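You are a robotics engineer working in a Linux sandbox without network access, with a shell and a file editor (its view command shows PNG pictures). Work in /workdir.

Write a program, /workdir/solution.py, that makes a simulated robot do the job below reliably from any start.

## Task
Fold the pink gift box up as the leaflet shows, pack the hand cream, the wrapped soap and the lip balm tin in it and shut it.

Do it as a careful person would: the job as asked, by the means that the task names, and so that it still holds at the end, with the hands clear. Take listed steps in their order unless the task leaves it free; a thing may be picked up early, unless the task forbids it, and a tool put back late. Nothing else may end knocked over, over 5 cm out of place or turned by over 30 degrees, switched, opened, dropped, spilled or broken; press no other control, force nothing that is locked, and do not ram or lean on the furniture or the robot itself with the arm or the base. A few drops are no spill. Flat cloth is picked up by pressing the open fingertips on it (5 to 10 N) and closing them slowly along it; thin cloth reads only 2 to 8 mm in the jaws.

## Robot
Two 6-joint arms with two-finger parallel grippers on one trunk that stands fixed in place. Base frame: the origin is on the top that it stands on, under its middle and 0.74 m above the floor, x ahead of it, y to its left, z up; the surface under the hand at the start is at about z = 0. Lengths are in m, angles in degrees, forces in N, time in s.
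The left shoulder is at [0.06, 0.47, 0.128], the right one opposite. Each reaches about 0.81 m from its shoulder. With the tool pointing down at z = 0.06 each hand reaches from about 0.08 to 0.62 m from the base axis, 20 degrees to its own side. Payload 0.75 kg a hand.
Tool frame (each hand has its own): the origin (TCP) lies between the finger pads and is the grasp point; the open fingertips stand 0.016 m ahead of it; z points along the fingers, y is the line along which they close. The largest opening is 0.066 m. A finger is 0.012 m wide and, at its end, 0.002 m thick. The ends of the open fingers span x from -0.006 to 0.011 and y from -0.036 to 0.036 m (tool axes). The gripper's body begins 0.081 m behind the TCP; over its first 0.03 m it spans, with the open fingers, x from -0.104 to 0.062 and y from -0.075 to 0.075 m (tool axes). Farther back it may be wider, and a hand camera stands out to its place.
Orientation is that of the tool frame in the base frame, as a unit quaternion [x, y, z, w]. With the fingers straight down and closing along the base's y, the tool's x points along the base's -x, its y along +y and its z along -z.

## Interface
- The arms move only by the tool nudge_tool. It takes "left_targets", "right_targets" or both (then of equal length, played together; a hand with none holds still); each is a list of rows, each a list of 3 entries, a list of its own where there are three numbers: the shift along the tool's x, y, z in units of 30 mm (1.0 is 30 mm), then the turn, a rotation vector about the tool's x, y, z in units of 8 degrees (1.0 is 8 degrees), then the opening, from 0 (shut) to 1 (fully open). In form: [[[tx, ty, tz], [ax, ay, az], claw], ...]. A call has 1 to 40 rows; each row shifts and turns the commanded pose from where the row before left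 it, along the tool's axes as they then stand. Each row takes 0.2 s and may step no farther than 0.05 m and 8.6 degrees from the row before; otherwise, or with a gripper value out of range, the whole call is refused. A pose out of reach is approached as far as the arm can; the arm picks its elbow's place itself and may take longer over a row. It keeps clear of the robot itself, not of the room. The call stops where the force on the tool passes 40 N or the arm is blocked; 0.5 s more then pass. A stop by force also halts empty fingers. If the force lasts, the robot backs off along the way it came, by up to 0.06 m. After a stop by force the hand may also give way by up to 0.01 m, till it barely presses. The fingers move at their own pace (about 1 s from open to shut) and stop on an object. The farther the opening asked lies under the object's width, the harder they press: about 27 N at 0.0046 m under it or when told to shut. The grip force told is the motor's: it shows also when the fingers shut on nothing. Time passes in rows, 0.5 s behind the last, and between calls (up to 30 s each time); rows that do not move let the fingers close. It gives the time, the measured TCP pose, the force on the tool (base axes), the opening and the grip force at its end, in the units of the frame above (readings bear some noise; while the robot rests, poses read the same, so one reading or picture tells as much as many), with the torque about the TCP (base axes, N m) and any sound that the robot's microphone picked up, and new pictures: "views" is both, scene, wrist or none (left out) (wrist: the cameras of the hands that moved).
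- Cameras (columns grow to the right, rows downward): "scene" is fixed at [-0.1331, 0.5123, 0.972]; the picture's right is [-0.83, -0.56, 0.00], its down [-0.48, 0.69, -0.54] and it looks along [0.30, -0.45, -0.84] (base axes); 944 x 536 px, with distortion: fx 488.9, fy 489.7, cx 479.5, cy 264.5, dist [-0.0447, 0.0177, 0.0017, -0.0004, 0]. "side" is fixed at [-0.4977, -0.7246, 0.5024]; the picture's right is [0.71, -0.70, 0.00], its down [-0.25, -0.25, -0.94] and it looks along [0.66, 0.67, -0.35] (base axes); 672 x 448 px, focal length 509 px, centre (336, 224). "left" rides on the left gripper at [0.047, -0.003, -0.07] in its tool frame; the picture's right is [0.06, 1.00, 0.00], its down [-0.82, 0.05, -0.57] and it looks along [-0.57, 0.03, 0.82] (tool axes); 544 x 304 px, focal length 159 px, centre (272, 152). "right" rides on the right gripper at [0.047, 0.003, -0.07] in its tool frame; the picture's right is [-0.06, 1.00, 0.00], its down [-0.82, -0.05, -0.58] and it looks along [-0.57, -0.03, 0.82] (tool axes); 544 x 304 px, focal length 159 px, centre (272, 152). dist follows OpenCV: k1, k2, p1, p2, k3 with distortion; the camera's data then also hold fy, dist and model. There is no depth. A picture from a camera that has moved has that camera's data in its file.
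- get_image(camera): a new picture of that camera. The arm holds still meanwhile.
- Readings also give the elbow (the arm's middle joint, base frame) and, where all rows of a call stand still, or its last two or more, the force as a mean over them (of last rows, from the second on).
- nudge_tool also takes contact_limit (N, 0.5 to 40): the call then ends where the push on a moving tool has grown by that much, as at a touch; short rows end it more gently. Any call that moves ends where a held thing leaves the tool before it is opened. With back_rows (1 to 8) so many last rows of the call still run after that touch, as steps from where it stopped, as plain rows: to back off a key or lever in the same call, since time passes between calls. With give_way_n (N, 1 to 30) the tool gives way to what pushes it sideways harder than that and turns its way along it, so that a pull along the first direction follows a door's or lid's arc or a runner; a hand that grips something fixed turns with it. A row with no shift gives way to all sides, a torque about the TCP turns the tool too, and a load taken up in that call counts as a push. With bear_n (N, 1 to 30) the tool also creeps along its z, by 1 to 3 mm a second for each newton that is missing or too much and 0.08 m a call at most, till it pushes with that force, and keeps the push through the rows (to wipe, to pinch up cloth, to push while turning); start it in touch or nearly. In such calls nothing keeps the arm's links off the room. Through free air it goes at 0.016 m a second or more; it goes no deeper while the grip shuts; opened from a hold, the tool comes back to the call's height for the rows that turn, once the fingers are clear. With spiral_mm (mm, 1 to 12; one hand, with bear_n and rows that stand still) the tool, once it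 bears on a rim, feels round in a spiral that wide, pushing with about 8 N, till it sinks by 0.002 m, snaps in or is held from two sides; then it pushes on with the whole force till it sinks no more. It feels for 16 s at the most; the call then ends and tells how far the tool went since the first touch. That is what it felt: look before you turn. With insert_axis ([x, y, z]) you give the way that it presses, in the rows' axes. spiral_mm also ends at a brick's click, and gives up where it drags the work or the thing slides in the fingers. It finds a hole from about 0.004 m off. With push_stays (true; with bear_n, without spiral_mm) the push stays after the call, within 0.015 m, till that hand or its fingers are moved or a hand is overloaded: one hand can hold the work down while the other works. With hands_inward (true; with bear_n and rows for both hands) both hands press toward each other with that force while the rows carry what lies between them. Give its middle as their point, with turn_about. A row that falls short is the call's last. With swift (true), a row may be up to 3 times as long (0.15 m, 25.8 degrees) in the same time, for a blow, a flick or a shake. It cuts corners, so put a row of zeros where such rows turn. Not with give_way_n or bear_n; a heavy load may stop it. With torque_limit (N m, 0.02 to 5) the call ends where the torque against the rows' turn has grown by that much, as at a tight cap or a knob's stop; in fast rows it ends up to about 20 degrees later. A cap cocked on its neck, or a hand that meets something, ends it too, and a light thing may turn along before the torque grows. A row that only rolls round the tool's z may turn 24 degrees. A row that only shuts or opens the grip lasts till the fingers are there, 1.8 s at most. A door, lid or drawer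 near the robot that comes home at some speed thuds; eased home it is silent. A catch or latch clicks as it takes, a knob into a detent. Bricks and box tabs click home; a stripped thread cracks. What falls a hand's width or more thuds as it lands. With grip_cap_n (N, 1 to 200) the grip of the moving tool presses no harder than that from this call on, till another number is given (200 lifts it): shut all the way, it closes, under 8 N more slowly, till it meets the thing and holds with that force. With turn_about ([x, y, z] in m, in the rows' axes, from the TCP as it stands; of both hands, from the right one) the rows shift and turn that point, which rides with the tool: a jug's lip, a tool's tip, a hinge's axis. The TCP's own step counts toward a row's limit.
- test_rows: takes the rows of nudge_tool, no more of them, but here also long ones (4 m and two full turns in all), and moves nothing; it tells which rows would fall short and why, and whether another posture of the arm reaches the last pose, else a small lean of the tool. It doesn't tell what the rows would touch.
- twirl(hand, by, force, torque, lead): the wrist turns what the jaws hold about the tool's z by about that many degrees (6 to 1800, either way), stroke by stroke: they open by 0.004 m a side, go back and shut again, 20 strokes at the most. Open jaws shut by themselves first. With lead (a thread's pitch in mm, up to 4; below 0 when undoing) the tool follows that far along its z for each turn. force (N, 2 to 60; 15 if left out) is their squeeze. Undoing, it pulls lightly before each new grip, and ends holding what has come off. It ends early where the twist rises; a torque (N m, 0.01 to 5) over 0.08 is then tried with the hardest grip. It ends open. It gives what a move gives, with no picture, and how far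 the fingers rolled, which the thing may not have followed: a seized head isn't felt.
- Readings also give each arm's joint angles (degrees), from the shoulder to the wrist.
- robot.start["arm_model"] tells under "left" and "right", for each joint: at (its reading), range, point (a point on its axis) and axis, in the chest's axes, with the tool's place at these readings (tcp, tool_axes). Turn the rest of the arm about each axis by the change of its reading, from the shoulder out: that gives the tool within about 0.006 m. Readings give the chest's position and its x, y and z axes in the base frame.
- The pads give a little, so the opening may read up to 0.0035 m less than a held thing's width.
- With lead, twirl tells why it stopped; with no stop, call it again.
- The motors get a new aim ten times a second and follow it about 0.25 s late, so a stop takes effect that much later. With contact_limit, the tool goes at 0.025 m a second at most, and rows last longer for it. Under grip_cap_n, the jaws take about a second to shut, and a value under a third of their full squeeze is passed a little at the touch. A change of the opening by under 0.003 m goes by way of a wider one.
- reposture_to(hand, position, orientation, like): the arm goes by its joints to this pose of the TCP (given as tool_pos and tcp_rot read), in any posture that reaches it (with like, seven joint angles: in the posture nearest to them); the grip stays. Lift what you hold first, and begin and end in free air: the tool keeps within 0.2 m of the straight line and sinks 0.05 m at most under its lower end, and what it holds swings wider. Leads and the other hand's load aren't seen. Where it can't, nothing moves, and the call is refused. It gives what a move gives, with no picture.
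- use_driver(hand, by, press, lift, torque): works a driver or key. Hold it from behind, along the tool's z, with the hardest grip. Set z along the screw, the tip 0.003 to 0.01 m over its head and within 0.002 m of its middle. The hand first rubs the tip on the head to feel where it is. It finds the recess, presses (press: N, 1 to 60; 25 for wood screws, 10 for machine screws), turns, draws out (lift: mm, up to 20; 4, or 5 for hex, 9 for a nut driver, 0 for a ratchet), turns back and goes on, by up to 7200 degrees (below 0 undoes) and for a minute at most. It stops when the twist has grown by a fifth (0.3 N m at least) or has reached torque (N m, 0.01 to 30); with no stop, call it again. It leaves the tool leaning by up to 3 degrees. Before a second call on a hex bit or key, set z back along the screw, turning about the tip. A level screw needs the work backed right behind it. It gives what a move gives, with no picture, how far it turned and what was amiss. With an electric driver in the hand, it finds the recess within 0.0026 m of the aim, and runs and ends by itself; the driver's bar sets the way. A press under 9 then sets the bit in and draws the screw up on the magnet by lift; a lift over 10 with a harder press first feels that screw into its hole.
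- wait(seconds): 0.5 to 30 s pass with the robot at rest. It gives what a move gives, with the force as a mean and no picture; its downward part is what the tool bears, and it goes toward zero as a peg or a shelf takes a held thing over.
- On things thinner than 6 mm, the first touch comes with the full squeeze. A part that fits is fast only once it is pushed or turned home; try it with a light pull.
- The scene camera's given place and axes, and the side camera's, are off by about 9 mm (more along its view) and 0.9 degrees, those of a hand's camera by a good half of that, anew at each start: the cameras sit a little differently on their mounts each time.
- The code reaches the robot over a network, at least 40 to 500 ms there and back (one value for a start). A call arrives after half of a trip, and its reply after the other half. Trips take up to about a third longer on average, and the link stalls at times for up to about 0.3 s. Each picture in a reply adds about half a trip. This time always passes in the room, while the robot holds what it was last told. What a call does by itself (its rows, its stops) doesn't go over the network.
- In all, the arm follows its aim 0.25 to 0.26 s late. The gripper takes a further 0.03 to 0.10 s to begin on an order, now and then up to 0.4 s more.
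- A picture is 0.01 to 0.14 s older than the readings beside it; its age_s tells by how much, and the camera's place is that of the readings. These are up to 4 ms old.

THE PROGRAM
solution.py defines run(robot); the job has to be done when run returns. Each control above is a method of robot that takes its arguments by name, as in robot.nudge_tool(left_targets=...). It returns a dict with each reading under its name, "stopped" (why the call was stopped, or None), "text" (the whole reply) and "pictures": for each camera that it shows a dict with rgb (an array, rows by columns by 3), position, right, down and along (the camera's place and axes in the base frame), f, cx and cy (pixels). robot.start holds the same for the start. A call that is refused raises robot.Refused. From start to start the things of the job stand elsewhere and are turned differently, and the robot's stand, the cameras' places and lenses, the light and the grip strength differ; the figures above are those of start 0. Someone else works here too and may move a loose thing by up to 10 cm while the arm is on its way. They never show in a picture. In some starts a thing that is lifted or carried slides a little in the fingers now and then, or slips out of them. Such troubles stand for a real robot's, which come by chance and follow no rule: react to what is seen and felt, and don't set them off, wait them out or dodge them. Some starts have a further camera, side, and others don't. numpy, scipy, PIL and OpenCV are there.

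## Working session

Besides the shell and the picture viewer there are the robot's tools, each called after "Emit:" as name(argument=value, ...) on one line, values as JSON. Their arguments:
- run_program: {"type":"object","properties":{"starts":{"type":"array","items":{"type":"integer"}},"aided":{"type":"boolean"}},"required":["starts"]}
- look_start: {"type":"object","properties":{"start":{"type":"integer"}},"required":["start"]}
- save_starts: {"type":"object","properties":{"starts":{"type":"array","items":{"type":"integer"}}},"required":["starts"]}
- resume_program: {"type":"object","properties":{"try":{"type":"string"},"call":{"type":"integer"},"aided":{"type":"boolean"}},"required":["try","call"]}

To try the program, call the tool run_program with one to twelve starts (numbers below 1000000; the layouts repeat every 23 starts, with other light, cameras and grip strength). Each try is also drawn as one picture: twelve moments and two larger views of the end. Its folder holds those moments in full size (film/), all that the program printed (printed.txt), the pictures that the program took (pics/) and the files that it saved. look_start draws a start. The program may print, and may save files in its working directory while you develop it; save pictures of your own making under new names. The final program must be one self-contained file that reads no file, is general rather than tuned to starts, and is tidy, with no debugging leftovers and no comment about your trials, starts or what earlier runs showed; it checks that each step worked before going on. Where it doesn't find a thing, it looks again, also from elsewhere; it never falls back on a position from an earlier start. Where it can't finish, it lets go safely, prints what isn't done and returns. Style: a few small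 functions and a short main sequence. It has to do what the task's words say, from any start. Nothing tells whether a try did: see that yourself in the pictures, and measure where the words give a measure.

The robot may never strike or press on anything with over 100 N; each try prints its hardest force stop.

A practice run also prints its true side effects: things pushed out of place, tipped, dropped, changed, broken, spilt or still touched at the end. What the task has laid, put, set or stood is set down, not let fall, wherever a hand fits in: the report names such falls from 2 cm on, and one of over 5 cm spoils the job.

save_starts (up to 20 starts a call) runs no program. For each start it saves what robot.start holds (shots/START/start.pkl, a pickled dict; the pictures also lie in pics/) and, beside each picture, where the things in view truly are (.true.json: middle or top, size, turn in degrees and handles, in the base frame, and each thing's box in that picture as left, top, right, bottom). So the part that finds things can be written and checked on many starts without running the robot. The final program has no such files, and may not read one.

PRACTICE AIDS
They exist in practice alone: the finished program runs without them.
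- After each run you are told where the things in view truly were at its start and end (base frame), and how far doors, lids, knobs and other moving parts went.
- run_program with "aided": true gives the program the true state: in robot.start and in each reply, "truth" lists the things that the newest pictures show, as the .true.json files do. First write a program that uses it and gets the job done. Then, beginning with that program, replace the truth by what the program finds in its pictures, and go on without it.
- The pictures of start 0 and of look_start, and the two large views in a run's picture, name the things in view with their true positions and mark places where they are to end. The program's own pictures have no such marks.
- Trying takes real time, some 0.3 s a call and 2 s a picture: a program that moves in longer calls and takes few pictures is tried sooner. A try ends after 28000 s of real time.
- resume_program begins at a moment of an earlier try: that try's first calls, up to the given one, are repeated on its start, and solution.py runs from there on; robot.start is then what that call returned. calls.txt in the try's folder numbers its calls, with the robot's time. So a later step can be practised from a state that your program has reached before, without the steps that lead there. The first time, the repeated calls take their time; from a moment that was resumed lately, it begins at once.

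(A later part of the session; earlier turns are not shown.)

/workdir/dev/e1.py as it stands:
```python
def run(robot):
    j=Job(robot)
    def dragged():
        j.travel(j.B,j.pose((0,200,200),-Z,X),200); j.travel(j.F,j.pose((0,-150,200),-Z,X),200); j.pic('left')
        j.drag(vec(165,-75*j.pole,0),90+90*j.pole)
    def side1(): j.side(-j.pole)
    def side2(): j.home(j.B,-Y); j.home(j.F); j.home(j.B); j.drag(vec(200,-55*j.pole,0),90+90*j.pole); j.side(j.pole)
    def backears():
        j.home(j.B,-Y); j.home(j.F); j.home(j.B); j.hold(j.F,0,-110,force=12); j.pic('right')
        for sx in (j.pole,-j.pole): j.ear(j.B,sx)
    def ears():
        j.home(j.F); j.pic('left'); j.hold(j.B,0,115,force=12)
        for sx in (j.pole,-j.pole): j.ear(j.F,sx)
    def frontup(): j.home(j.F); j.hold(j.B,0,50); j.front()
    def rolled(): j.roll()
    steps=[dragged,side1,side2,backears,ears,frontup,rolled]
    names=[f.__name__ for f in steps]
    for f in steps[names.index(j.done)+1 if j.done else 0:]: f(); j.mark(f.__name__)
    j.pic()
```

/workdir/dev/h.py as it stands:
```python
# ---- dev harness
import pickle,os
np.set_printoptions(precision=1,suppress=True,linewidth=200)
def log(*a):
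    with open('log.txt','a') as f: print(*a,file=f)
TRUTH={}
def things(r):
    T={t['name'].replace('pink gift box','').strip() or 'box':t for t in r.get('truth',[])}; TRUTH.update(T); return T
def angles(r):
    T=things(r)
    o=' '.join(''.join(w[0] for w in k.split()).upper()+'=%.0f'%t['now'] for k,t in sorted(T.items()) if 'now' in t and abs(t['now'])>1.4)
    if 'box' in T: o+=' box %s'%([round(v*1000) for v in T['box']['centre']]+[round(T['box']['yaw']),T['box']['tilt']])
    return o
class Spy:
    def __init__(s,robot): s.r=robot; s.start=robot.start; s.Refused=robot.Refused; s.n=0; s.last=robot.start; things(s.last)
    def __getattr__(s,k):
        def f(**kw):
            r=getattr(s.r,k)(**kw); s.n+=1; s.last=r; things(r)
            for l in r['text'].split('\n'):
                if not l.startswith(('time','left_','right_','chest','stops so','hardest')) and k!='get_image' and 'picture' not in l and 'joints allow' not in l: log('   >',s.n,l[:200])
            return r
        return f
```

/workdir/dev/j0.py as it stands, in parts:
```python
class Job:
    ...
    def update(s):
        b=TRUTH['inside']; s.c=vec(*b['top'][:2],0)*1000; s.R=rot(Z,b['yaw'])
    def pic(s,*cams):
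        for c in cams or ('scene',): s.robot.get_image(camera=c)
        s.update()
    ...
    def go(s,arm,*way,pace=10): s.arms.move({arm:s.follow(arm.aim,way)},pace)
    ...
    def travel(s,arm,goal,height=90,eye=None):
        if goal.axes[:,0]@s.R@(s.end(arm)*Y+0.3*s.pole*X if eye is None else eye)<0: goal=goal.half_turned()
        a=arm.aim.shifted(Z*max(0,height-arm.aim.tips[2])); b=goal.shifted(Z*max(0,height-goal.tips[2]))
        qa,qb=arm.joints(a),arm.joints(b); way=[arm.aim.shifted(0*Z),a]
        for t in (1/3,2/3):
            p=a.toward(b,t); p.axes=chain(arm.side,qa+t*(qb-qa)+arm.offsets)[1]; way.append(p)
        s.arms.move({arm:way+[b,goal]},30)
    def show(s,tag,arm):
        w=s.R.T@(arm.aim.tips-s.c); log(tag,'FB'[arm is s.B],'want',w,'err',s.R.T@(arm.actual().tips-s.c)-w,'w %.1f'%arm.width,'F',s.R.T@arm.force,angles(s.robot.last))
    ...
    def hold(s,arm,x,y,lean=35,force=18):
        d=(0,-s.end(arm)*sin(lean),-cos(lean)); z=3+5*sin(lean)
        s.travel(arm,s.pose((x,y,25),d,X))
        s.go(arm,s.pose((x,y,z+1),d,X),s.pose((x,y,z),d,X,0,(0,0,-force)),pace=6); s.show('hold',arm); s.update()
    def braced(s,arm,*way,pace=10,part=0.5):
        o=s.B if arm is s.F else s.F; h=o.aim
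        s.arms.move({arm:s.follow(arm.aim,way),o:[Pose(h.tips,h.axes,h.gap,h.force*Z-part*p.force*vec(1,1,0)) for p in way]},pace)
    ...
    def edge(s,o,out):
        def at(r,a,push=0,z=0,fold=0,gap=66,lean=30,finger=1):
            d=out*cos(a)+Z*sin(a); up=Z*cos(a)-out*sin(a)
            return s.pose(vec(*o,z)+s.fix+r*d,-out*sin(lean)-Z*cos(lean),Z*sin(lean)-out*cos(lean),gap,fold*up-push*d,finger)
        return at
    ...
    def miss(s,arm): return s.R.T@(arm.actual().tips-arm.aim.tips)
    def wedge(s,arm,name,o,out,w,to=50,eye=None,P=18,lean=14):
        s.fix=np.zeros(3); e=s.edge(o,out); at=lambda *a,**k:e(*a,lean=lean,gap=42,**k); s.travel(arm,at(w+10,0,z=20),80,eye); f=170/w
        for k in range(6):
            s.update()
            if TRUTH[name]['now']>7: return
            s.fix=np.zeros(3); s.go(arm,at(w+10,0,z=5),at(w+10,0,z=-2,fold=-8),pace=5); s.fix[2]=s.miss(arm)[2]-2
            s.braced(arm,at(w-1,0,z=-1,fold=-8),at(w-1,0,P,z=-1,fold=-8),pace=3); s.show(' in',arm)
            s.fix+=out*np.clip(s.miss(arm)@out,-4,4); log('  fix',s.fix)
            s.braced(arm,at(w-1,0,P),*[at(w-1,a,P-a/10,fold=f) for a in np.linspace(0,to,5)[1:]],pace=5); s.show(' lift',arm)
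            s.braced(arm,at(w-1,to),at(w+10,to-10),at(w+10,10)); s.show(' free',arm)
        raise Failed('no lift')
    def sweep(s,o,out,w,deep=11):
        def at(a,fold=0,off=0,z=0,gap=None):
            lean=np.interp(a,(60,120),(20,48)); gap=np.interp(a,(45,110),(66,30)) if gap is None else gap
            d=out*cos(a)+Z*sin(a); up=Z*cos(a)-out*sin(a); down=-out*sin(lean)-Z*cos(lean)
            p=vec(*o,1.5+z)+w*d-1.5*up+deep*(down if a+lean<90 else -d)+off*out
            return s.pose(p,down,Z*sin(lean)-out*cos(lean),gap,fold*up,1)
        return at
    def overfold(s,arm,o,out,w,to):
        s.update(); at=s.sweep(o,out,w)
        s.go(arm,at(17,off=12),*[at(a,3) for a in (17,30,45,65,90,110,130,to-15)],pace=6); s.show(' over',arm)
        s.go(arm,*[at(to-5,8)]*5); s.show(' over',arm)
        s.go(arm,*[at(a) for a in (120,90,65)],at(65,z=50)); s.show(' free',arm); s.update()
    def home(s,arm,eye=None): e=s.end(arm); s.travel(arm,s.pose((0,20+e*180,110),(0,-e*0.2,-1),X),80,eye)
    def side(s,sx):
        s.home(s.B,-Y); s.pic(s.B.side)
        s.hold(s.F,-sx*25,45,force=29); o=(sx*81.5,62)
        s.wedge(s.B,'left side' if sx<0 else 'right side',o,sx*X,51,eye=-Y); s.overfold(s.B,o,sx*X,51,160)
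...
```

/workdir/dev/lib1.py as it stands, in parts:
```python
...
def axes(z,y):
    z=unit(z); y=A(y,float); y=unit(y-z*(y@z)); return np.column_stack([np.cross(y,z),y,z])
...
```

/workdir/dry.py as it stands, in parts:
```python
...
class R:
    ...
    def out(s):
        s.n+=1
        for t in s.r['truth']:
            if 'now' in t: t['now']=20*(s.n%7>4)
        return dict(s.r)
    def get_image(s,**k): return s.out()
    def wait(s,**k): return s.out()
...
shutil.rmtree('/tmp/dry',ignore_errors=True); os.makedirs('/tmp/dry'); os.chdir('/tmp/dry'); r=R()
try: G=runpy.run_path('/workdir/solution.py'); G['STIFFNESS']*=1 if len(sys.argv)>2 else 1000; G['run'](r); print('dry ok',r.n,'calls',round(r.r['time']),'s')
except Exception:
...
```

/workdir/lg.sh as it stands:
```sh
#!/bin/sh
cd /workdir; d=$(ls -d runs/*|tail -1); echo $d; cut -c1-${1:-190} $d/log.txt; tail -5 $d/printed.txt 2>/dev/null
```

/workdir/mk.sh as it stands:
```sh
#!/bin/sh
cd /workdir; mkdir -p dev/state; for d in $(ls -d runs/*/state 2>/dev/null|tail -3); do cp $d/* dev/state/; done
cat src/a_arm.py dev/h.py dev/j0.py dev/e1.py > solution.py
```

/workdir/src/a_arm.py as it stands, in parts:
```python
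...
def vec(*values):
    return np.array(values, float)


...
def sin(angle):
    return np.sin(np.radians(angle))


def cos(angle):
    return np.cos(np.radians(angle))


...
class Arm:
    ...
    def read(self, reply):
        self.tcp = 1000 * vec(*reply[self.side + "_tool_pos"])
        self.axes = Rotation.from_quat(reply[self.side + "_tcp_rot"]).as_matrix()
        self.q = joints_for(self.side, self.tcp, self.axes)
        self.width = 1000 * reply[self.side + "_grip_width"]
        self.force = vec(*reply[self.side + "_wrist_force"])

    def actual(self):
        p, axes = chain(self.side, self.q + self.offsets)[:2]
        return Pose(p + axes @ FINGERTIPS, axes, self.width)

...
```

```bash
cd /workdir; cat > dev/e6.py <<'E'
def run(robot):
    j=s=Job(robot); sx=-1; arm=s.B; w=51; name='left side'
    s.home(s.B,-Y); s.pic(s.B.side)
    s.hold(s.F,-sx*25,45,force=25); o=(sx*81.5,62); out=sx*X
    e=s.edge(o,out); s.travel(arm,e(w+10,0,z=20),80,-Y)
    def st():
        a=TRUTH[name]['now']; p=arm.actual(); y=p.axes[:,1]*np.sign(p.axes[2,1]); t=s.R.T@(p.tips-y*arm.width/2-s.c)-vec(*o,1.5)
        f=s.R.T@arm.force; d=out*cos(a)+Z*sin(a); up=Z*cos(a)-out*sin(a)
        return '%4.1f (%.1f %.1f|%2.0f %2.0f)'%(a,t@d,t@up,f@d,f@up)
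    T=[(l,g,8,p,(8,)) for l in (14,5) for g in (42,66) for p in (8,12,18) if (l,g)!=(5,42)]+[(22,66,8,p,(8,)) for p in (8,12,18)]+[(14,66,2,p,(8,)) for p in (8,12,18)]+[(8,66,6,11,range(4,50,4))]
    for lean,gap,press,push,A in T:
        at=lambda *a,**k:e(*a,lean=lean,gap=gap,**k)
        s.update(); s.fix=np.zeros(3); s.go(arm,at(w+10,0,z=5),at(w+10,0,z=-2,fold=-press),pace=5); s.fix[2]=s.miss(arm)[2]-2
        s.braced(arm,at(w-1,0,z=-1,fold=-press),at(w-1,0,push,z=-1,fold=-press),pace=3); L=[st()]
        s.fix+=out*np.clip(s.miss(arm)@out,-4,4)
        s.braced(arm,at(w-1,0,push),pace=5); L.append(st())
        for a in A:
            s.braced(arm,at(w-1,a,push,fold=min(3,a/5)),pace=5); L.append(st())
        s.braced(arm,at(w-1,a),at(w+10,10)); log(lean,gap,press,push,*L,'rest',TRUTH[name]['now'])
E
./mk.sh; cat src/a_arm.py dev/h.py dev/j0.py dev/e6.py > solution.py; grep MARK runs/043_start5/log.txt
```

```text
MARK dragged call 10 t 22.9  box [167, -73, 2, -179, 0]
```

Emit:
resume_program(try="043_start5", call=10, aided=true)

```text
start 5: the program ran to its end; ended at 177 s after 96 calls; force stops 0; side effects: gift is still touched; picture: runs/044_start5/film.png
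truly, at the start (base frame, m): pink gift box middle [0.166, -0.078, 0.002], turned -175.0 degrees; hand cream middle [0.233, 0.257, 0.019], turned -99.0 degrees; pink gift box inside top [0.166, -0.079, 0.003], turned -175.0 degrees; wrapped soap middle [0.16, 0.268, 0.019], turned -99.0 degrees; lip balm tin middle [0.085, 0.28, 0.019], turned -99.0 degrees; pink gift box left front ear middle [0.264, 0.043, 0.002], turned to -0.0 degrees (shut 90.0, open 0.0); pink gift box left side middle [0.273, -0.069, 0.002], turned to -0.0 degrees (shut 90.0, open 0.0); gift box leaflet middle [0.501, 0.029, 0.133], turned -83.0 degrees; pink gift box front wall middle [0.157, 0.034, 0.002], turned to -0.0 degrees (shut 90.0, open 0.0); pink gift box wall top middle [0.155, 0.063, 0.002], turned to -0.0 degrees (shut 90.0, open 0.0); pink gift box inner wall middle [0.153, 0.091, 0.002], turned to -0.0 degrees (shut 90.0, open 0.0); pink gift box left back ear middle [0.282, -0.181, 0.002], turned to 0.0 degrees (shut 90.0, open 0.0); pink gift box back wall middle [0.175, -0.19, 0.002], turned to -0.0 degrees (shut 90.0, open 0.0); pink gift box right front ear middle [0.05, 0.026, 0.002], turned to -0.0 degrees (shut 90.0, open 0.0); pink gift box right side middle [0.059, -0.086, 0.002], turned to -0.0 degrees (shut 90.0, open 0.0); gift goods board middle [0.158, 0.268, 0.005], turned -99.0 degrees
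truly, at the end (base frame, m): pink gift box middle [0.165, -0.07, 0.001], turned -180.0 degrees; hand cream middle [0.233, 0.257, 0.019], turned -99.0 degrees; pink gift box inside top [0.165, -0.072, 0.003], turned -180.0 degrees; wrapped soap middle [0.16, 0.268, 0.019], turned -99.0 degrees; lip balm tin middle [0.085, 0.28, 0.019], turned -99.0 degrees; pink gift box left back ear middle [0.271, -0.181, 0.01], turned to 0.1 degrees (shut 90.0, open 0.0); pink gift box left side middle [0.271, -0.07, 0.01], turned to 19.9 degrees (shut 90.0, open 0.0); pink gift box back wall middle [0.165, -0.182, 0.002], turned to 0.1 degrees (shut 90.0, open 0.0); pink gift box right side middle [0.058, -0.07, 0.002], turned to 0.1 degrees (shut 90.0, open 0.0); pink gift box right back ear middle [0.058, -0.182, 0.002], turned to 0.2 degrees (shut 90.0, open 0.0); pink gift box front wall middle [0.165, 0.042, 0.002], turned to -0.0 degrees (shut 90.0, open 0.0); pink gift box left lid wing middle [0.262, -0.292, 0.002], turned to 0.1 degrees (shut 90.0, open 0.0); pink gift box right front ear middle [0.058, 0.042, 0.002], turned to 0.0 degrees (shut 90.0, open 0.0); pink gift box left front ear middle [0.27, 0.043, 0.01], turned to 0.0 degrees (shut 90.0, open 0.0); pink gift box wall top middle [0.165, 0.071, 0.002], turned to 0.3 degrees (shut 90.0, open 0.0); pink gift box lid middle [0.166, -0.289, 0.002], turned to -0.1 degrees (shut 90.0, open 0.0)
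truly, parts that move: pink gift box left front ear turns from 90 (shut) to 0 (open) degrees: -0 at the start, -0 to -0 on the way, 0 at the end; pink gift box left side turns from 90 (shut) to 0 (open) degrees: -0 at the start, -0 to 47.8 on the way, 19.9 at the end; pink gift box front wall turns from 90 (shut) to 0 (open) degrees: -0 at the start, -0 to -0 on the way, -0 at the end; pink gift box wall top turns from 90 (shut) to 0 (open) degrees: -0 at the start, -0 to 0.3 on the way, 0.3 at the end; pink gift box inner wall turns from 90 (shut) to 0 (open) degrees: -0 at the start, -0 to -0 on the way, -0 at the end; pink gift box left back ear turns from 90 (shut) to 0 (open) degrees: 0 at the start, 0 to 0.1 on the way, 0.1 at the end; pink gift box back wall turns from 90 (shut) to 0 (open) degrees: -0 at the start, -0.1 to 0.1 on the way, 0.1 at the end; pink gift box right front ear turns from 90 (shut) to 0 (open) degrees: -0 at the start, -0 to -0 on the way, 0 at the end
```

```bash
cd /workdir; ./lg.sh 400
```

```text
runs/044_start5
hold F want [25.  45.   5.9] err [ 1.1 -0.3  3.5] w 0.1 F [-2.  11.5 23.8]  box [167, -73, 2, -179, 0]
14 42 8 8  0.1 (49.8 1.2|10  4)  1.4 (49.7 1.2| 7 -2)  5.9 (49.9 1.5| 8 -5) rest 0.8
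14 42 8 12  0.7 (49.7 0.5|14 10)  1.0 (49.6 0.6|14 -2)  7.0 (49.6 0.9|12 -5) rest 0.6
14 42 8 18  0.5 (49.6 0.8|18 11)  1.3 (49.3 0.8|20 -3)  7.7 (49.6 0.9|18 -4) rest 0.4
14 66 8 8  0.4 (50.8 0.9| 9  8)  2.5 (49.4 0.9| 5 -2)  6.0 (49.5 0.9| 6 -4) rest 0.7
14 66 8 12  0.6 (49.4 0.7|14  7)  2.5 (49.1 0.8|11 -3)  6.2 (49.5 0.6|12 -5) rest 0.6
14 66 8 18  0.6 (49.3 0.6|19  7)  1.5 (49.1 0.6|17 -4)  7.7 (49.2 0.8|18 -4) rest 0.3
5 66 8 8  0.3 (49.3 0.3|10  6)  1.1 (49.1 0.5| 6 -2)  5.3 (49.3 0.7| 9 -4) rest 1.0
5 66 8 12  1.0 (50.0 -0.4|13  5)  2.1 (50.0 -0.1|10 -2)  6.1 (50.0 0.0|11 -4) rest 0.8
5 66 8 18  0.7 (49.8 0.0|20  7)  0.9 (49.7 0.1|18 -3)  6.7 (49.9 0.0|18 -5) rest 0.6
22 66 8 8  0.6 (50.2 1.0| 9  7)  1.8 (50.2 2.7| 5 -2)  3.9 (49.8 3.9| 6 -3) rest 0.8
22 66 8 12  0.8 (49.9 0.8|12  5)  2.3 (49.8 0.8|12 -3)  6.8 (49.9 0.9|12 -4) rest 0.7
22 66 8 18  0.6 (49.7 1.3|20  9)  1.4 (49.7 1.0|19 -3)  7.3 (49.8 1.1|18 -5) rest 0.5
14 66 2 8  0.5 (49.6 0.6| 7  3)  0.5 (49.3 0.6|10 -2)  6.5 (49.7 1.1| 8 -4) rest 0.7
14 66 2 12  0.6 (49.4 0.6|13  7)  0.6 (49.3 0.7|14 -2)  7.9 (49.6 0.9|11 -6) rest 0.3
14 66 2 18  0.3 (49.4 1.0|21  8)  0.3 (48.7 1.0|21 -2)  6.6 (48.5 1.3|17 -5) rest 0.7
8 66 6 11  0.6 (50.1 0.2|14  8)  2.3 (50.2 0.5|12 -3)  4.0 (50.2 0.5|12 -4)  6.6 (50.4 0.2|11 -5) 10.3 (50.4 0.2|10 -6) 13.3 (50.3 0.5|11 -7) 17.6 (50.6 0.5|11 -7) 21.7 (50.5 0.2| 9 -8) 25.7 (50.6 0.6| 9 -7) 30.7 (50.7 0.3|11 -7) 35.6 (50.7 0.4|10 -7) 39.2 (50.9 0.1|12 -6) 43.8 (50.3 -0.3| 9 -6) 47.8 (50.4 -0.4| 9 -6) rest 19.9
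```

```bash
cd /workdir; sed -i 's/P=18,lean=14/P=12,lean=6.5/; s/lean=lean,gap=42,/lean=lean,/; s/force=29); o=/force=24); o=/; s/P-a\/10,fold=f) for a in np.linspace(0,to,5)\[1:\]\],pace=5/P-a\/20,fold=f) for a in np.linspace(0,to,5)[1:]],pace=4/; s/to=50,eye/to=45,eye/' dev/j0.py; ./mk.sh
```

```text
(no output)
```

Emit:
resume_program(try="043_start5", call=10, aided=true)

```text
start 5: the program crashed; ended at 107 s after 28 calls; force stops 0; side effects: gift is still touched; picture: runs/045_start5/film.png
truly, at the start (base frame, m): pink gift box middle [0.166, -0.078, 0.002], turned -175.0 degrees; hand cream middle [0.233, 0.257, 0.019], turned -99.0 degrees; pink gift box inside top [0.166, -0.079, 0.003], turned -175.0 degrees; wrapped soap middle [0.16, 0.268, 0.019], turned -99.0 degrees; lip balm tin middle [0.085, 0.28, 0.019], turned -99.0 degrees; pink gift box left front ear middle [0.264, 0.043, 0.002], turned to -0.0 degrees (shut 90.0, open 0.0); pink gift box left side middle [0.273, -0.069, 0.002], turned to -0.0 degrees (shut 90.0, open 0.0); gift box leaflet middle [0.501, 0.029, 0.133], turned -83.0 degrees; pink gift box front wall middle [0.157, 0.034, 0.002], turned to -0.0 degrees (shut 90.0, open 0.0); pink gift box wall top middle [0.155, 0.063, 0.002], turned to -0.0 degrees (shut 90.0, open 0.0); pink gift box inner wall middle [0.153, 0.091, 0.002], turned to -0.0 degrees (shut 90.0, open 0.0); pink gift box left back ear middle [0.282, -0.181, 0.002], turned to 0.0 degrees (shut 90.0, open 0.0); pink gift box back wall middle [0.175, -0.19, 0.002], turned to -0.0 degrees (shut 90.0, open 0.0); pink gift box right front ear middle [0.05, 0.026, 0.002], turned to -0.0 degrees (shut 90.0, open 0.0); pink gift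 box right side middle [0.059, -0.086, 0.002], turned to -0.0 degrees (shut 90.0, open 0.0); gift goods board middle [0.158, 0.268, 0.005], turned -99.0 degrees
truly, at the end (base frame, m): pink gift box middle [0.198, -0.053, 0.002], turned 179.0 degrees; hand cream middle [0.233, 0.257, 0.019], turned -99.0 degrees; pink gift box inside top [0.198, -0.055, 0.003], turned 179.0 degrees; wrapped soap middle [0.16, 0.268, 0.019], turned -99.0 degrees; lip balm tin middle [0.085, 0.28, 0.019], turned -99.0 degrees; pink gift box left side middle [0.285, -0.054, 0.027], turned to 78.7 degrees (shut 90.0, open 0.0); pink gift box back wall middle [0.197, -0.165, 0.002], turned to 0.1 degrees (shut 90.0, open 0.0); pink gift box left back ear middle [0.289, -0.165, 0.025], turned to -12.2 degrees (shut 90.0, open 0.0); pink gift box lid middle [0.196, -0.272, 0.002], turned to -0.1 degrees (shut 90.0, open 0.0); pink gift box right side middle [0.091, -0.052, 0.002], turned to 0.1 degrees (shut 90.0, open 0.0); pink gift box right back ear middle [0.09, -0.164, 0.002], turned to 0.2 degrees (shut 90.0, open 0.0); pink gift box front wall middle [0.199, 0.059, 0.002], turned to 0.0 degrees (shut 90.0, open 0.0); pink gift box left lid wing middle [0.293, -0.277, 0.002], turned to 0.2 degrees (shut 90.0, open 0.0); pink gift box right lid wing middle [0.099, -0.275, 0.002], turned to 0.2 degrees (shut 90.0, open 0.0); pink gift box left front ear middle [0.292, 0.058, 0.025], turned to -12.2 degrees (shut 90.0, open 0.0); pink gift box lid flap middle [0.195, -0.375, 0.002], turned to 0.0 degrees (shut 90.0, open 0.0)
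truly, parts that move: pink gift box left front ear turns from 90 (shut) to 0 (open) degrees: -0 at the start, -30.4 to -0 on the way, -12.2 at the end; pink gift box left side turns from 90 (shut) to 0 (open) degrees: -0 at the start, -0 to 147.8 on the way, 78.7 at the end; pink gift box front wall turns from 90 (shut) to 0 (open) degrees: -0 at the start, -0 to 0.1 on the way, 0 at the end; pink gift box wall top turns from 90 (shut) to 0 (open) degrees: -0 at the start, -0 to 0.3 on the way, 0.3 at the end; pink gift box inner wall turns from 90 (shut) to 0 (open) degrees: -0 at the start, -0 to -0 on the way, -0 at the end; pink gift box left back ear turns from 90 (shut) to 0 (open) degrees: 0 at the start, -30.3 to 0.1 on the way, -12.2 at the end; pink gift box back wall turns from 90 (shut) to 0 (open) degrees: -0 at the start, -0.1 to 0.2 on the way, 0.1 at the end; pink gift box right front ear turns from 90 (shut) to 0 (open) degrees: -0 at the start, -0 to -0 on the way, 0 at the end
Traceback (most recent call last):
  File "solution.py", line 376, in run
    for f in steps[names.index(j.done)+1 if j.done else 0:]: f(); j.mark(f.__name__)
                                                             ~^^
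  File "solution.py", line 365, in side2
    def side2(): j.home(j.B,-Y); j.home(j.F); j.home(j.B); j.drag(vec(200,-55*j.pole,0),90+90*j.pole); j.side(j.pole)
                                                                                                       ~~~~~~^^^^^^^^
  File "solution.py", line 334, in side
    s.wedge(s.B,'left side' if sx<0 else 'right side',o,sx*X,51,eye=-Y); s.overfold(s.B,o,sx*X,51,160)
    ~~~~~~~^^^^^^^^^^^^^^^^^^^^^^^^^^^^^^^^^^^^^^^^^^^^^^^^^^^^^^^^^^^^
  File "solution.py", line 308, in wedge
    s.fix=np.zeros(3); e=s.edge(o,out); at=lambda *a,**k:e(*a,lean=lean,**k); s.travel(arm,at(w+10,0,z=20),80,eye); f=170/w
                                                                              ~~~~~~~~^^^^^^^^^^^^^^^^^^^^^^^^^^^^
  File "solution.py", line 275, in travel
    s.arms.move({arm:way+[b,goal]},30)
    ~~~~~~~~~~~^^^^^^^^^^^^^^^^^^^^^^^
  File "solution.py", line 186, in move
    raise Failed(f"the {arm.side} hand can't reach {pose.tips.round()} with joints {arm.joints(pose).round()}")
<run_path>.Failed: the right hand can't reach [  87. -115.   80.] with joints [  91.    5.   21.  -10.   64. -174.]
```

```bash
cd /workdir; ./lg.sh | sed 's/want \[[^]]*\] //' | grep -v "^hold\|grip\|drag\|fix"
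```

```text
runs/045_start5
 in B err [0.5 1.  1.2] w 65.9 F [-13.5  -2.4   3.9]  box [167, -72, 2, -179, 0]
 lift B err [11.9 -0.1 -3.3] w 65.9 F [-1.6 -3.  -1. ] LS=5 box [167, -71, 2, -179, 0]
 free B err [-0.1  0.4  0.6] w 65.9 F [-0.  -0.8  1.8] LS=5 box [167, -71, 2, -179, 0]
 in B err [1.  1.4 1.1] w 66.2 F [-13.   -2.2   5.2] LS=5 box [167, -71, 2, -179, 0]
 lift B err [ 2.5  1.5 -0.2] w 66.2 F [-9.3 -1.8  1.1] LS=50 box [167, -71, 1, -179, 0]
 free B err [-0.7  0.3  1.6] w 66.2 F [-0.6 -0.4  0.7] LS=22 box [167, -71, 2, -179, 0]
 over B err [-3.8  0.7  4. ] w 29.3 F [-6.4 -0.8 11.9] LBE=-7 LFE=-7 LS=139 box [167, -70, 1, -179, 0]
 over B err [-3.7  0.3  5.2] w 29.3 F [-7.   1.5 15.7] LBE=-30 LFE=-30 LS=148 box [167, -70, 1, -179, 0]
 free B err [-1.5  0.8  1.2] w 54.8 F [ 0.3 -0.2 -2.5] LBE=-12 LFE=-12 LS=79 box [167, -70, 2, -179, 0]
MARK side1 call 26 t 68.9 LBE=-12 LFE=-12 LS=79 box [167, -70, 2, -179, 0]
    s.arms.move({arm:way+[b,goal]},30)
    ~~~~~~~~~~~^^^^^^^^^^^^^^^^^^^^^^^
  File "solution.py", line 186, in move
    raise Failed(f"the {arm.side} hand can't reach {pose.tips.round()} with joints {arm.joints(pose).round()}")
<run_path>.Failed: the right hand can't reach [  87. -115.   80.] with joints [  91.    5.   21.  -10.   64. -174.]
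```

```bash
cd /workdir; python - <<'E'
s=open('dev/j0.py').read()
s=s.replace("s.home(s.B,-Y); s.pic","s.home(s.B); s.pic").replace(",51,eye=-Y)",",51)")
s=s.replace("P-a/20,fold=f)","P+4,fold=f)").replace("f=170/w","f=200/w")
s=s.replace("s.go(arm,*[at(to-5,8)]*5); s.show(' over',arm)","s.go(arm,*[at(to-3,20)]*3); s.show(' over',arm); s.robot.wait(seconds=1 if out[0]<0 else 10); s.show(' over',arm)")
open('dev/j0.py','w').write(s)
s=open('dev/e1.py').read()
s=s.replace("j.home(j.B,-Y); j.home(j.F); j.home(j.B);","j.home(j.B); j.home(j.F);")
open('dev/e1.py','w').write(s)
s=open('dry.py').read()
s=s.replace("    def get_image(s,**k)","    def put(s,c,yaw):\n        for t in s.r['truth']:\n            if t['name'].endswith('inside'): t['top']=list(c/1000); t['yaw']=yaw\n    def get_image(s,**k)")
s=s.replace("G['run'](r)","D=G['Job'].drag; G['Job'].drag=lambda j,c,yaw,*a:(D(j,c,yaw,*a),r.put(c,yaw),j.pic()); G['run'](r)")
open('dry.py','w').write(s)
E
./mk.sh; python dry.py dragged; echo;  python dry.py dragged c
```

```text
NEAR {'hands': 11} run:376>side1:364>side:334>wedge:308>travel:275
NEAR {'hands': 13, 'leaflet': 2} run:376>side1:364>side:334>overfold:327
NEAR {'hands': 16} run:376>side1:364>side:334>overfold:328
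NEAR {'hands': 17} run:376>side1:364>side:334>overfold:329
NEAR {'hands': 14} run:376>side2:365>side:334>wedge:308>travel:275
NEAR {'hands': 3} run:376>side2:365>side:334>wedge:312
NEAR {'hands': 2} run:376>side2:365>side:334>wedge:313>braced:285
NEAR {'hands': 5} run:376>side2:365>side:334>wedge:315>braced:285
NEAR {'hands': 3} run:376>side2:365>side:334>wedge:316>braced:285
NEAR {'hands': 14} run:376>side2:365>side:334>overfold:327
NEAR {'hands': 13} run:376>side2:365>side:334>overfold:328
NEAR {'hands': 13} run:376>side2:365>side:334>overfold:329
dry ok 107 calls 304 s

NEAR {'table': -14} run:376>side1:364>side:333>hold:282
NEAR {'table': -14} run:376>side1:364>side:334>wedge:308>travel:275
NEAR {'leaflet': 2, 'table': -14} run:376>side1:364>side:334>overfold:327
NEAR {'table': -14} run:376>side1:364>side:334>overfold:328
NEAR {'table': -14} run:376>side1:364>side:334>overfold:329
NEAR {'table': -14} run:376>side2:365>home:330>travel:275
NEAR {'table': -14} run:376>side2:365>side:333>hold:282
NEAR {'table': -14} run:376>side2:365>side:334>wedge:308>travel:275
NEAR {'table': -14} run:376>side2:365>side:334>wedge:312
NEAR {'hands': 9, 'table': -15} run:376>side2:365>side:334>wedge:313>braced:285
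NEAR {'hands': 1, 'table': -15} run:376>side2:365>side:334>wedge:315>braced:285
NEAR {'hands': 3, 'table': -13} run:376>side2:365>side:334>wedge:316>braced:285
NEAR {'table': -7} run:376>side2:365>side:334>overfold:327
NEAR {'table': -7} run:376>side2:365>side:334>overfold:328
NEAR {'table': -7} run:376>side2:365>side:334>overfold:329
NEAR {'table': -7} run:376>backears:367>home:330>travel:275
dry ok 107 calls 306 s
```

```bash
cd /workdir; sed -i 's/s.hold(s.F,-sx\*25,45,force=24)/s.hold(s.F,-sx*(45 if sx==s.pole else 30),45,force=24)/' dev/j0.py; ./mk.sh; python dry.py dragged | cut -c1-70 | sort | uniq | head -5
```

```text
NEAR {'hands': 11} run:376>side1:364>side:334>wedge:308>travel:275
NEAR {'hands': 12} run:376>side2:365>side:334>wedge:313>braced:285
NEAR {'hands': 13} run:376>side2:365>side:334>wedge:315>braced:285
NEAR {'hands': 16} run:376>side2:365>side:334>wedge:316>braced:285
NEAR {'hands': 17, 'leaflet': 2} run:376>side1:364>side:334>overfold:3
```

Emit:
resume_program(try="043_start5", call=10, aided=true)

```text
start 5: the program crashed; ended at 342 s after 101 calls; force stops 0; side effects: gift is still touched; gift front is still touched; picture: runs/046_start5/film.png
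truly, at the start (base frame, m): pink gift box middle [0.166, -0.078, 0.002], turned -175.0 degrees; hand cream middle [0.233, 0.257, 0.019], turned -99.0 degrees; pink gift box inside top [0.166, -0.079, 0.003], turned -175.0 degrees; wrapped soap middle [0.16, 0.268, 0.019], turned -99.0 degrees; lip balm tin middle [0.085, 0.28, 0.019], turned -99.0 degrees; pink gift box left front ear middle [0.264, 0.043, 0.002], turned to -0.0 degrees (shut 90.0, open 0.0); pink gift box left side middle [0.273, -0.069, 0.002], turned to -0.0 degrees (shut 90.0, open 0.0); gift box leaflet middle [0.501, 0.029, 0.133], turned -83.0 degrees; pink gift box front wall middle [0.157, 0.034, 0.002], turned to -0.0 degrees (shut 90.0, open 0.0); pink gift box wall top middle [0.155, 0.063, 0.002], turned to -0.0 degrees (shut 90.0, open 0.0); pink gift box inner wall middle [0.153, 0.091, 0.002], turned to -0.0 degrees (shut 90.0, open 0.0); pink gift box left back ear middle [0.282, -0.181, 0.002], turned to 0.0 degrees (shut 90.0, open 0.0); pink gift box back wall middle [0.175, -0.19, 0.002], turned to -0.0 degrees (shut 90.0, open 0.0); pink gift box right front ear middle [0.05, 0.026, 0.002], turned to -0.0 degrees (shut 90.0, open 0.0); pink gift box right side middle [0.059, -0.086, 0.002], turned to -0.0 degrees (shut 90.0, open 0.0); gift goods board middle [0.158, 0.268, 0.005], turned -99.0 degrees
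truly, at the end (base frame, m): pink gift box middle [0.199, -0.066, 0.002], turned 179.0 degrees; hand cream middle [0.233, 0.257, 0.019], turned -99.0 degrees; pink gift box inside top [0.199, -0.068, 0.003], turned 179.0 degrees; wrapped soap middle [0.16, 0.268, 0.019], turned -99.0 degrees; lip balm tin middle [0.085, 0.28, 0.019], turned -99.0 degrees; pink gift box front wall middle [0.201, 0.029, 0.026], turned to 71.0 degrees (shut 90.0, open 0.0); pink gift box wall top middle [0.201, 0.035, 0.053], turned to 52.0 degrees (shut 90.0, open 0.0); pink gift box inner wall middle [0.201, 0.017, 0.075], turned to 6.8 degrees (shut 90.0, open 0.0); pink gift box back wall middle [0.197, -0.178, 0.002], turned to 0.1 degrees (shut 90.0, open 0.0); pink gift box right side middle [0.115, -0.064, 0.027], turned to 84.0 degrees (shut 90.0, open 0.0); pink gift box left side middle [0.284, -0.068, 0.027], turned to 82.7 degrees (shut 90.0, open 0.0); pink gift box left front ear middle [0.305, 0.038, 0.024], turned to -40.3 degrees (shut 90.0, open 0.0); pink gift box right front ear middle [0.097, 0.04, 0.025], turned to -44.4 degrees (shut 90.0, open 0.0); pink gift box left back ear middle [0.296, -0.176, 0.025], turned to -29.2 degrees (shut 90.0, open 0.0); pink gift box right back ear middle [0.094, -0.168, 0.025], turned to -43.8 degrees (shut 90.0, open 0.0); pink gift box lid middle [0.195, -0.285, 0.002], turned to -0.2 degrees (shut 90.0, open 0.0)
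truly, parts that move: pink gift box left front ear turns from 90 (shut) to 0 (open) degrees: -0 at the start, -75.3 to -0 on the way, -40.3 at the end; pink gift box left side turns from 90 (shut) to 0 (open) degrees: -0 at the start, -0 to 160.1 on the way, 82.7 at the end; pink gift box front wall turns from 90 (shut) to 0 (open) degrees: -0 at the start, -0.1 to 84 on the way, 71 at the end; pink gift box wall top turns from 90 (shut) to 0 (open) degrees: -0 at the start, -0.6 to 106.6 on the way, 52 at the end; pink gift box inner wall turns from 90 (shut) to 0 (open) degrees: -0 at the start, -0.5 to 18.1 on the way, 6.8 at the end; pink gift box left back ear turns from 90 (shut) to 0 (open) degrees: 0 at the start, -75.3 to 0.1 on the way, -29.2 at the end; pink gift box back wall turns from 90 (shut) to 0 (open) degrees: -0 at the start, -0.1 to 0.3 on the way, 0.1 at the end; pink gift box right front ear turns from 90 (shut) to 0 (open) degrees: -0 at the start, -77.9 to -0 on the way, -44.4 at the end
Traceback (most recent call last):
  File "solution.py", line 376, in run
    for f in steps[names.index(j.done)+1 if j.done else 0:]: f(); j.mark(f.__name__)
                                                             ~^^
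  File "solution.py", line 373, in rolled
    def rolled(): j.roll()
                  ~~~~~~^^
  File "solution.py", line 355, in roll
    s.go(F,top(40,90+p,z=52,fold=3,gap=gap,lean=lean,finger=-1),pace=5); s.show(' roll%d'%p,F)
    ~~~~^^^^^^^^^^^^^^^^^^^^^^^^^^^^^^^^^^^^^^^^^^^^^^^^^^^^^^^^^^^^^^^
  File "solution.py", line 267, in go
    def go(s,arm,*way,pace=10): s.arms.move({arm:s.follow(arm.aim,way)},pace)
                                ~~~~~~~~~~~^^^^^^^^^^^^^^^^^^^^^^^^^^^^^^^^^^
  File "solution.py", line 196, in move
    self.send(rows)
    ~~~~~~~~~^^^^^^
  File "solution.py", line 209, in send
    raise Stopped(cut)
<run_path>.Stopped: stopped in row 2 (left hand): the held thing left the tool; the commanded pose is now the measured one
```

```bash
cd /workdir; cat > lg.sh <<'E'
#!/bin/sh
cd /workdir; d=$(ls -d runs/*|tail -1); echo $d; sed 's/want \[[^]]*\] //; s/  */ /g' $d/log.txt | grep -v "${1:-^hold\|grip\|drag\|fix}" | cut -c1-250
E
./lg.sh
```

```text
runs/046_start5
 in B err [0.4 1.3 1.3] w 65.9 F [-13.3 -1.1 6.8] box [167, -71, 2, -179, 0]
 lift B err [19.2 0.1 -6.8] w 65.9 F [-2.6 -3.1 -1.1] LS=7 box [167, -71, 2, -179, 0]
 free B err [ 0.6 2.7 -1.2] w 65.9 F [1.6 2. 0.6] LS=7 box [167, -71, 2, -179, 0]
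 in B err [1. 1.1 0.9] w 65.9 F [-12.5 -1.5 7.5] LS=7 box [167, -71, 2, -179, 0]
 lift B err [10.3 1.2 -3.5] w 65.9 F [-7.3 -2.8 0.4] LS=59 box [167, -71, 1, -179, 0]
 free B err [-2.1 0.3 1.2] w 65.9 F [-0.8 -1. 0.9] LS=27 box [167, -71, 2, -179, 0]
 over B err [-4.6 1. 3.7] w 29.7 F [-6.5 -0.4 12.2] LBE=-6 LFE=-6 LS=139 box [167, -71, 1, -179, 0]
 over B err [-2.6 0.5 2.1] w 29.6 F [-9.5 -0.1 18.2] LBE=-55 LFE=-55 LS=155 box [167, -70, 1, -179, 0]
 over B err [-2.6 0.5 2.1] w 29.6 F [-9.5 -0.1 18.2] LBE=-75 LFE=-75 LS=160 box [167, -70, 1, -179, 0]
 free B err [-1.9 -0.1 0.5] w 55.1 F [ 0.7 -0. -1.7] LBE=-38 LFE=-38 LS=88 box [167, -70, 2, -179, 0]
MARK side1 call 27 t 67.2 LBE=-38 LFE=-38 LS=88 box [167, -70, 2, -179, 0]
 in B err [-0.1 3.4 0.8] w 66.0 F [12.2 0. -1.4] LBE=-38 LFE=-38 LS=88 box [197, -52, 2, 179, 0]
 lift B err [-17. 6. -3.1] w 66.0 F [-0.6 0.1 -2.6] LBE=-38 LFE=-38 LS=88 RS=6 box [197, -51, 2, 179, 0]
 free B err [-0.6 0.7 -0.4] w 66.0 F [-0.4 0.1 1.4] LBE=-38 LFE=-38 LS=88 RS=6 box [197, -51, 2, 179, 0]
 in B err [-0.1 3.2 1. ] w 65.9 F [11.6 -2.2 0.2] LBE=-38 LFE=-38 LS=88 RS=6 box [197, -51, 2, 180, 0]
 lift B err [-6.4 3.6 -0.1] w 65.9 F [8.2 0.6 1.4] LBE=-38 LFE=-38 LS=88 RS=56 box [197, -51, 1, 180, 0]
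 free B err [-0.1 0. -0.3] w 65.9 F [-0.3 -0.9 2. ] LBE=-38 LFE=-38 LS=88 RS=26 box [197, -51, 2, 180, 0]
 over B err [3.8 0.7 2.8] w 29.9 F [ 6.9 3.9 11.8] LBE=-38 LFE=-38 LS=88 RBE=-8 RFE=-8 RS=140 box [197, -51, 1, 180, 0]
 over B err [1.6 0.6 0.5] w 29.6 F [ 9.4 -0.9 15.9] LBE=-38 LFE=-38 LS=88 RBE=-63 RFE=-63 RS=157 box [198, -51, 1, 180, 0]
 over B err [1.6 0.6 0.5] w 29.6 F [ 9.4 -0.9 15.9] LBE=-38 LFE=-38 LS=88 RBE=-78 RFE=-78 RS=161 box [199, -52, 1, -180, 0]
 free B err [-0.2 1.4 -1.2] w 55.0 F [ 0.7 -0.4 -1.5] LBE=-38 LFE=-38 LS=88 RBE=-44 RFE=-44 RS=96 box [199, -52, 2, -180, 0]
MARK side2 call 51 t 139.9 LBE=-38 LFE=-38 LS=88 RBE=-44 RFE=-44 RS=96 box [199, -52, 2, -180, 0]
 twist B err [-1. 0.5 -0.4] w 0.0 F [0.8 2.5 0. ] LBE=-37 LFE=-38 LS=87 RBE=-44 RFE=-44 RS=84 box [199, -52, 2, -180, 0]
 free B err [-1.8 1.1 -0.6] w 24.0 F [-0.5 -0.1 -2. ] LBE=-37 LFE=-38 LS=87 RBE=-44 RFE=-44 RS=84 box [199, -52, 2, -180, 0]
 twist B err [ 0.7 1.4 -0.9] w 0.0 F [4.1 4.6 2.3] LBE=-29 LFE=-37 LS=82 RFE=-44 RS=84 box [199, -52, 2, -180, 0]
 free B err [-2. 1.5 -0.6] w 24.3 F [ 0.5 -0.9 -1.8] LBE=-29 LFE=-37 LS=82 RFE=-44 RS=84 box [199, -52, 2, -180, 0]
MARK backears call 64 t 190.8 LBE=-29 LFE=-37 LS=82 RFE=-44 RS=84 box [199, -52, 2, -180, 0]
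 twist F err [ 0.3 -1.6 0.4] w 0.3 F [-0. -4.4 -0.2] LBE=-29 RBE=-44 RFE=-44 RS=84 box [199, -50, 2, -180, 0]
 free F err [-2.9 -0.2 -1.3] w 24.1 F [-0.2 0.9 -1.8] LBE=-29 RBE=-44 RFE=-44 RS=84 box [199, -50, 2, -180, 0]
 twist F err [-0.1 -0.6 -0.2] w 0.1 F [ 3.2 -5. -0.8] LBE=-29 LFE=-37 LS=81 RBE=-44 box [199, -50, 2, -180, 0]
 free F err [-1.1 -1.2 -0.4] w 24.3 F [-0.2 1.2 -2.1] LBE=-29 LFE=-37 LS=81 RBE=-44 box [199, -50, 2, -180, 0]
MARK ears call 76 t 241.0 LBE=-29 LFE=-37 LS=81 RBE=-44 box [199, -50, 2, -180, 0]
 in F err [-0.2 0.1 2.1] w 66.1 F [ 0.4 -15.6 0.1] LBE=-29 LFE=-37 LS=82 RBE=-44 RFE=-44 RS=84 box [199, -50, 2, 180, 0]
 lift F err [ 3.2 7.5 -0.7] w 65.6 F [ 1.4 -3.6 -0.2] LBE=-29 LFE=-37 LS=82 RBE=-44 RFE=-44 RS=84 box [199, -55, 2, 180, 0]
 free F err [ 0. -0.6 0.5] w 65.6 F [0.2 0.8 2.2] LBE=-29 LFE=-37 LS=82 RBE=-44 RFE=-44 RS=84 box [199, -56, 1, 180, 0]
 in F err [0. 0.7 1.8] w 66.1 F [ 0.5 -13.3 0.3] LBE=-29 LFE=-37 LS=82 RBE=-44 RFE=-44 RS=84 box [199, -57, 2, 180, 0]
 lift F err [ 3.8 7.2 -1. ] w 65.5 F [ 0.1 -3.3 -1.1] LBE=-29 LFE=-37 LS=82 RBE=-44 RFE=-44 RS=84 box [199, -58, 2, 179, 0]
 free F err [ 0.7 -0.4 -0.1] w 65.5 F [-0.2 -0.3 2. ] LBE=-29 LFE=-37 LS=82 RBE=-44 RFE=-44 RS=84 box [199, -59, 1, 179, 0]
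 in F err [0.7 0.6 2.1] w 66.1 F [ 0.8 -14.6 -0.5] LBE=-29 LFE=-37 LS=82 RBE=-44 RFE=-44 RS=84 box [200, -60, 2, 179, 0]
 lift F err [ 4.6 7.3 -1.4] w 65.5 F [ 1.1 -3.7 0. ] LBE=-29 LFE=-37 LS=82 RBE=-44 RFE=-44 RS=84 box [200, -60, 2, 179, 0]
 free F err [ 1.6 -1. 1.1] w 65.5 F [0.5 1. 1.6] LBE=-29 LFE=-37 LS=83 RBE=-44 RFE=-44 RS=84 box [200, -61, 1, 179, 0]
 in F err [1.5 0.9 1.9] w 66.2 F [ 0.8 -12.8 0.1] LBE=-29 LFE=-37 LS=83 RBE=-44 RFE=-44 RS=84 box [200, -62, 2, 179, 0]
 lift F err [ 2.8 4.9 -2.2] w 66.2 F [ 0.2 -5.7 0.1] FW=24 IW=16 LBE=-29 LFE=-37 LS=83 RBE=-44 RFE=-44 RS=84 WT=20 box [200, -63, 2, 179, 0]
 free F err [ 1.1 0.5 -0.4] w 65.7 F [-0.5 0.8 1.7] FW=5 IW=4 LBE=-29 LFE=-37 LS=83 RBE=-44 RFE=-44 RS=84 WT=6 box [200, -63, 1, 179, 0]
 in F err [2.2 5.6 3.9] w 65.9 F [ 1.6 -7.4 0.5] FW=5 IW=4 LBE=-29 LFE=-36 LS=83 RBE=-44 RFE=-44 RS=84 WT=6 box [200, -64, 2, 179, 0]
 lift F err [ 4. 6.8 -3.1] w 65.8 F [-0.1 -4.5 -1.5] FW=34 IW=12 LBE=-29 LFE=-36 LS=83 RBE=-44 RFE=-44 RS=84 WT=15 box [199, -63, 2, 179, 0]
 free F err [ 2.4 -1.5 0.1] w 65.6 F [-0.1 0.1 0.8] FW=11 IW=5 LBE=-29 LFE=-36 LS=83 RBE=-44 RFE=-44 RS=84 WT=6 box [199, -65, 1, 179, 0]
 up F err [ 1. -3.4 -3.1] w 66.0 F [ 0.5 -7.5 -1.1] FW=84 IW=14 LBE=-29 LFE=-40 LS=82 RBE=-44 RFE=-48 RS=84 WT=19 box [199, -65, 1, 179, 0]
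 free F err [ 1.3 -1. -2.7] w 65.4 F [-1.3 3. -0.3] FW=40 IW=6 LBE=-29 LFE=-40 LS=83 RBE=-44 RFE=-44 RS=84 WT=8 box [199, -65, 1, 179, 0]
MARK frontup call 102 t 327.6 FW=40 IW=6 LBE=-29 LFE=-40 LS=83 RBE=-44 RFE=-44 RS=84 WT=8 box [199, -65, 1, 179, 0]
 up F err [ 0. -1.7 -1.7] w 29.8 F [ 1.2 -5.4 0.5] FW=82 IW=11 LBE=-29 LFE=-40 LS=83 RBE=-44 RFE=-45 RS=84 WT=14 box [199, -66, 1, 179, 0]
 roll20 F err [ 0.3 -1. -0.9] w 59.9 F [ 0.9 -5.8 2.7] FW=84 IW=18 LBE=-29 LFE=-40 LS=82 RBE=-44 RFE=-49 RS=84 WT=30 box [199, -66, 1, 179, 0]
 roll45 F err [ 0.3 -2.3 -1.5] w 59.9 F [ 1.6 -6.4 1.5] FW=84 IW=17 LBE=-29 LFE=-40 LS=82 RBE=-44 RFE=-49 RS=84 WT=51 box [199, -66, 1, 179, 0]
 roll70 F err [ 0.6 -2.8 -1.3] w 60.3 F [ 0.3 -3.9 2.8] FW=84 IW=17 LBE=-29 LFE=-40 LS=82 RBE=-44 RFE=-49 RS=84 WT=70 box [199, -66, 1, 179, 0]
 roll90 F err [ 0.3 -3.3 -2.5] w 58.1 F [ 0.1 -1.7 3.1] FW=82 IW=16 LBE=-29 LFE=-40 LS=83 RBE=-44 RFE=-47 RS=84 WT=88 box [199, -66, 1, 179, 0]
 roll110 F err [-0.2 -5. -2.2] w 49.3 F [ 0.4 -6. 2. ] FW=81 IW=15 LBE=-29 LFE=-40 LS=83 RBE=-44 RFE=-45 RS=84 WT=107 box [199, -66, 1, 179, 0]
 > 111 stopped in row 2 (left hand): the held thing left the tool; the commanded pose is now the measured one
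```

```bash
cd /workdir; cat > dev/e6.py <<'E'
def run(robot):
    j=s=Job(robot); sx=-1; arm=s.B; w=51; name='left side'
    s.home(s.B); s.pic(s.B.side)
    s.hold(s.F,-sx*30,45,force=24); o=(sx*81.5,62); out=sx*X
    s.wedge(arm,name,o,out,w); s.update(); at=s.sweep(o,out,w)
    s.go(arm,at(17,off=12),*[at(a,3) for a in (17,30,45,65,90)],pace=6)
    for to,T in ((105,(1,1,1,5,10,30,60,120)),(140,(1,10,30))):
        for t in T:
            s.go(arm,*[at(a,3) for a in (65,90,(90+to)/2,to)]); 
            for k in range((t+29)//30): s.robot.wait(seconds=min(t,30))
            a=TRUTH[name]['now']; s.go(arm,*[at(a) for a in (100,80,60,45)]); b=TRUTH[name]['now']; s.robot.wait(seconds=20); log('hold',t,a,'->',b,TRUTH[name]['now'])
    s.go(arm,at(45,z=50)); s.home(s.B); s.home(s.F); s.hold(s.B,0,50,force=20); s.pic('left')
    arm=s.F; name='front wall'; o=(0,-88.2); out=-Y; w=108; s.fix=np.zeros(3)
    e=s.edge(o,out); s.travel(arm,e(w+10,0,z=20),80)
    def st():
        A=np.cumsum([TRUTH[n]['now'] for n in (name,'wall top','inner wall')]); p=arm.actual(); y=p.axes[:,1]*np.sign(p.axes[2,1]); t=s.R.T@(p.tips-y*arm.width/2-s.c)-vec(*o,1.5)
        for a,l in zip(A,(50.9,6.9,50.5)): d=out*cos(a)+Z*sin(a); t-=l*d
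        f=s.R.T@arm.force;  up=Z*cos(a)-out*sin(a)
        return '%4.1f/%.0f (%.1f %.1f|%2.0f %2.0f)'%(A[0],a,t@d,t@up,f@d,f@up)
    T=[(l,p) for l in (6,14,25) for p in (3,6,9,12)]
    for lean,push in T:
        at=lambda *a,**k:e(*a,lean=lean,**k); press=8
        s.update(); s.fix=np.zeros(3); s.go(arm,at(w+10,0,z=5),at(w+10,0,z=-2,fold=-press),pace=5); s.fix[2]=s.miss(arm)[2]-2
        s.braced(arm,at(w-1,0,z=-1,fold=-press),at(w-1,0,push+3,z=-1,fold=-press),pace=3); L=[st()]
        s.fix+=out*np.clip(s.miss(arm)@out,-4,4)
        s.braced(arm,at(w-1,0,push),pace=5); L.append(st())
        for a in (4,10):
            s.braced(arm,at(w-1,a,push,fold=min(1.5,a/5)),pace=5); L.append(st())
        s.braced(arm,at(w-1,a),at(w+10,5)); log(lean,push,*L,'rest',TRUTH[name]['now'])
E
./mk.sh; cat src/a_arm.py dev/h.py dev/j0.py dev/e6.py > solution.py
```

```text
(no output)
```

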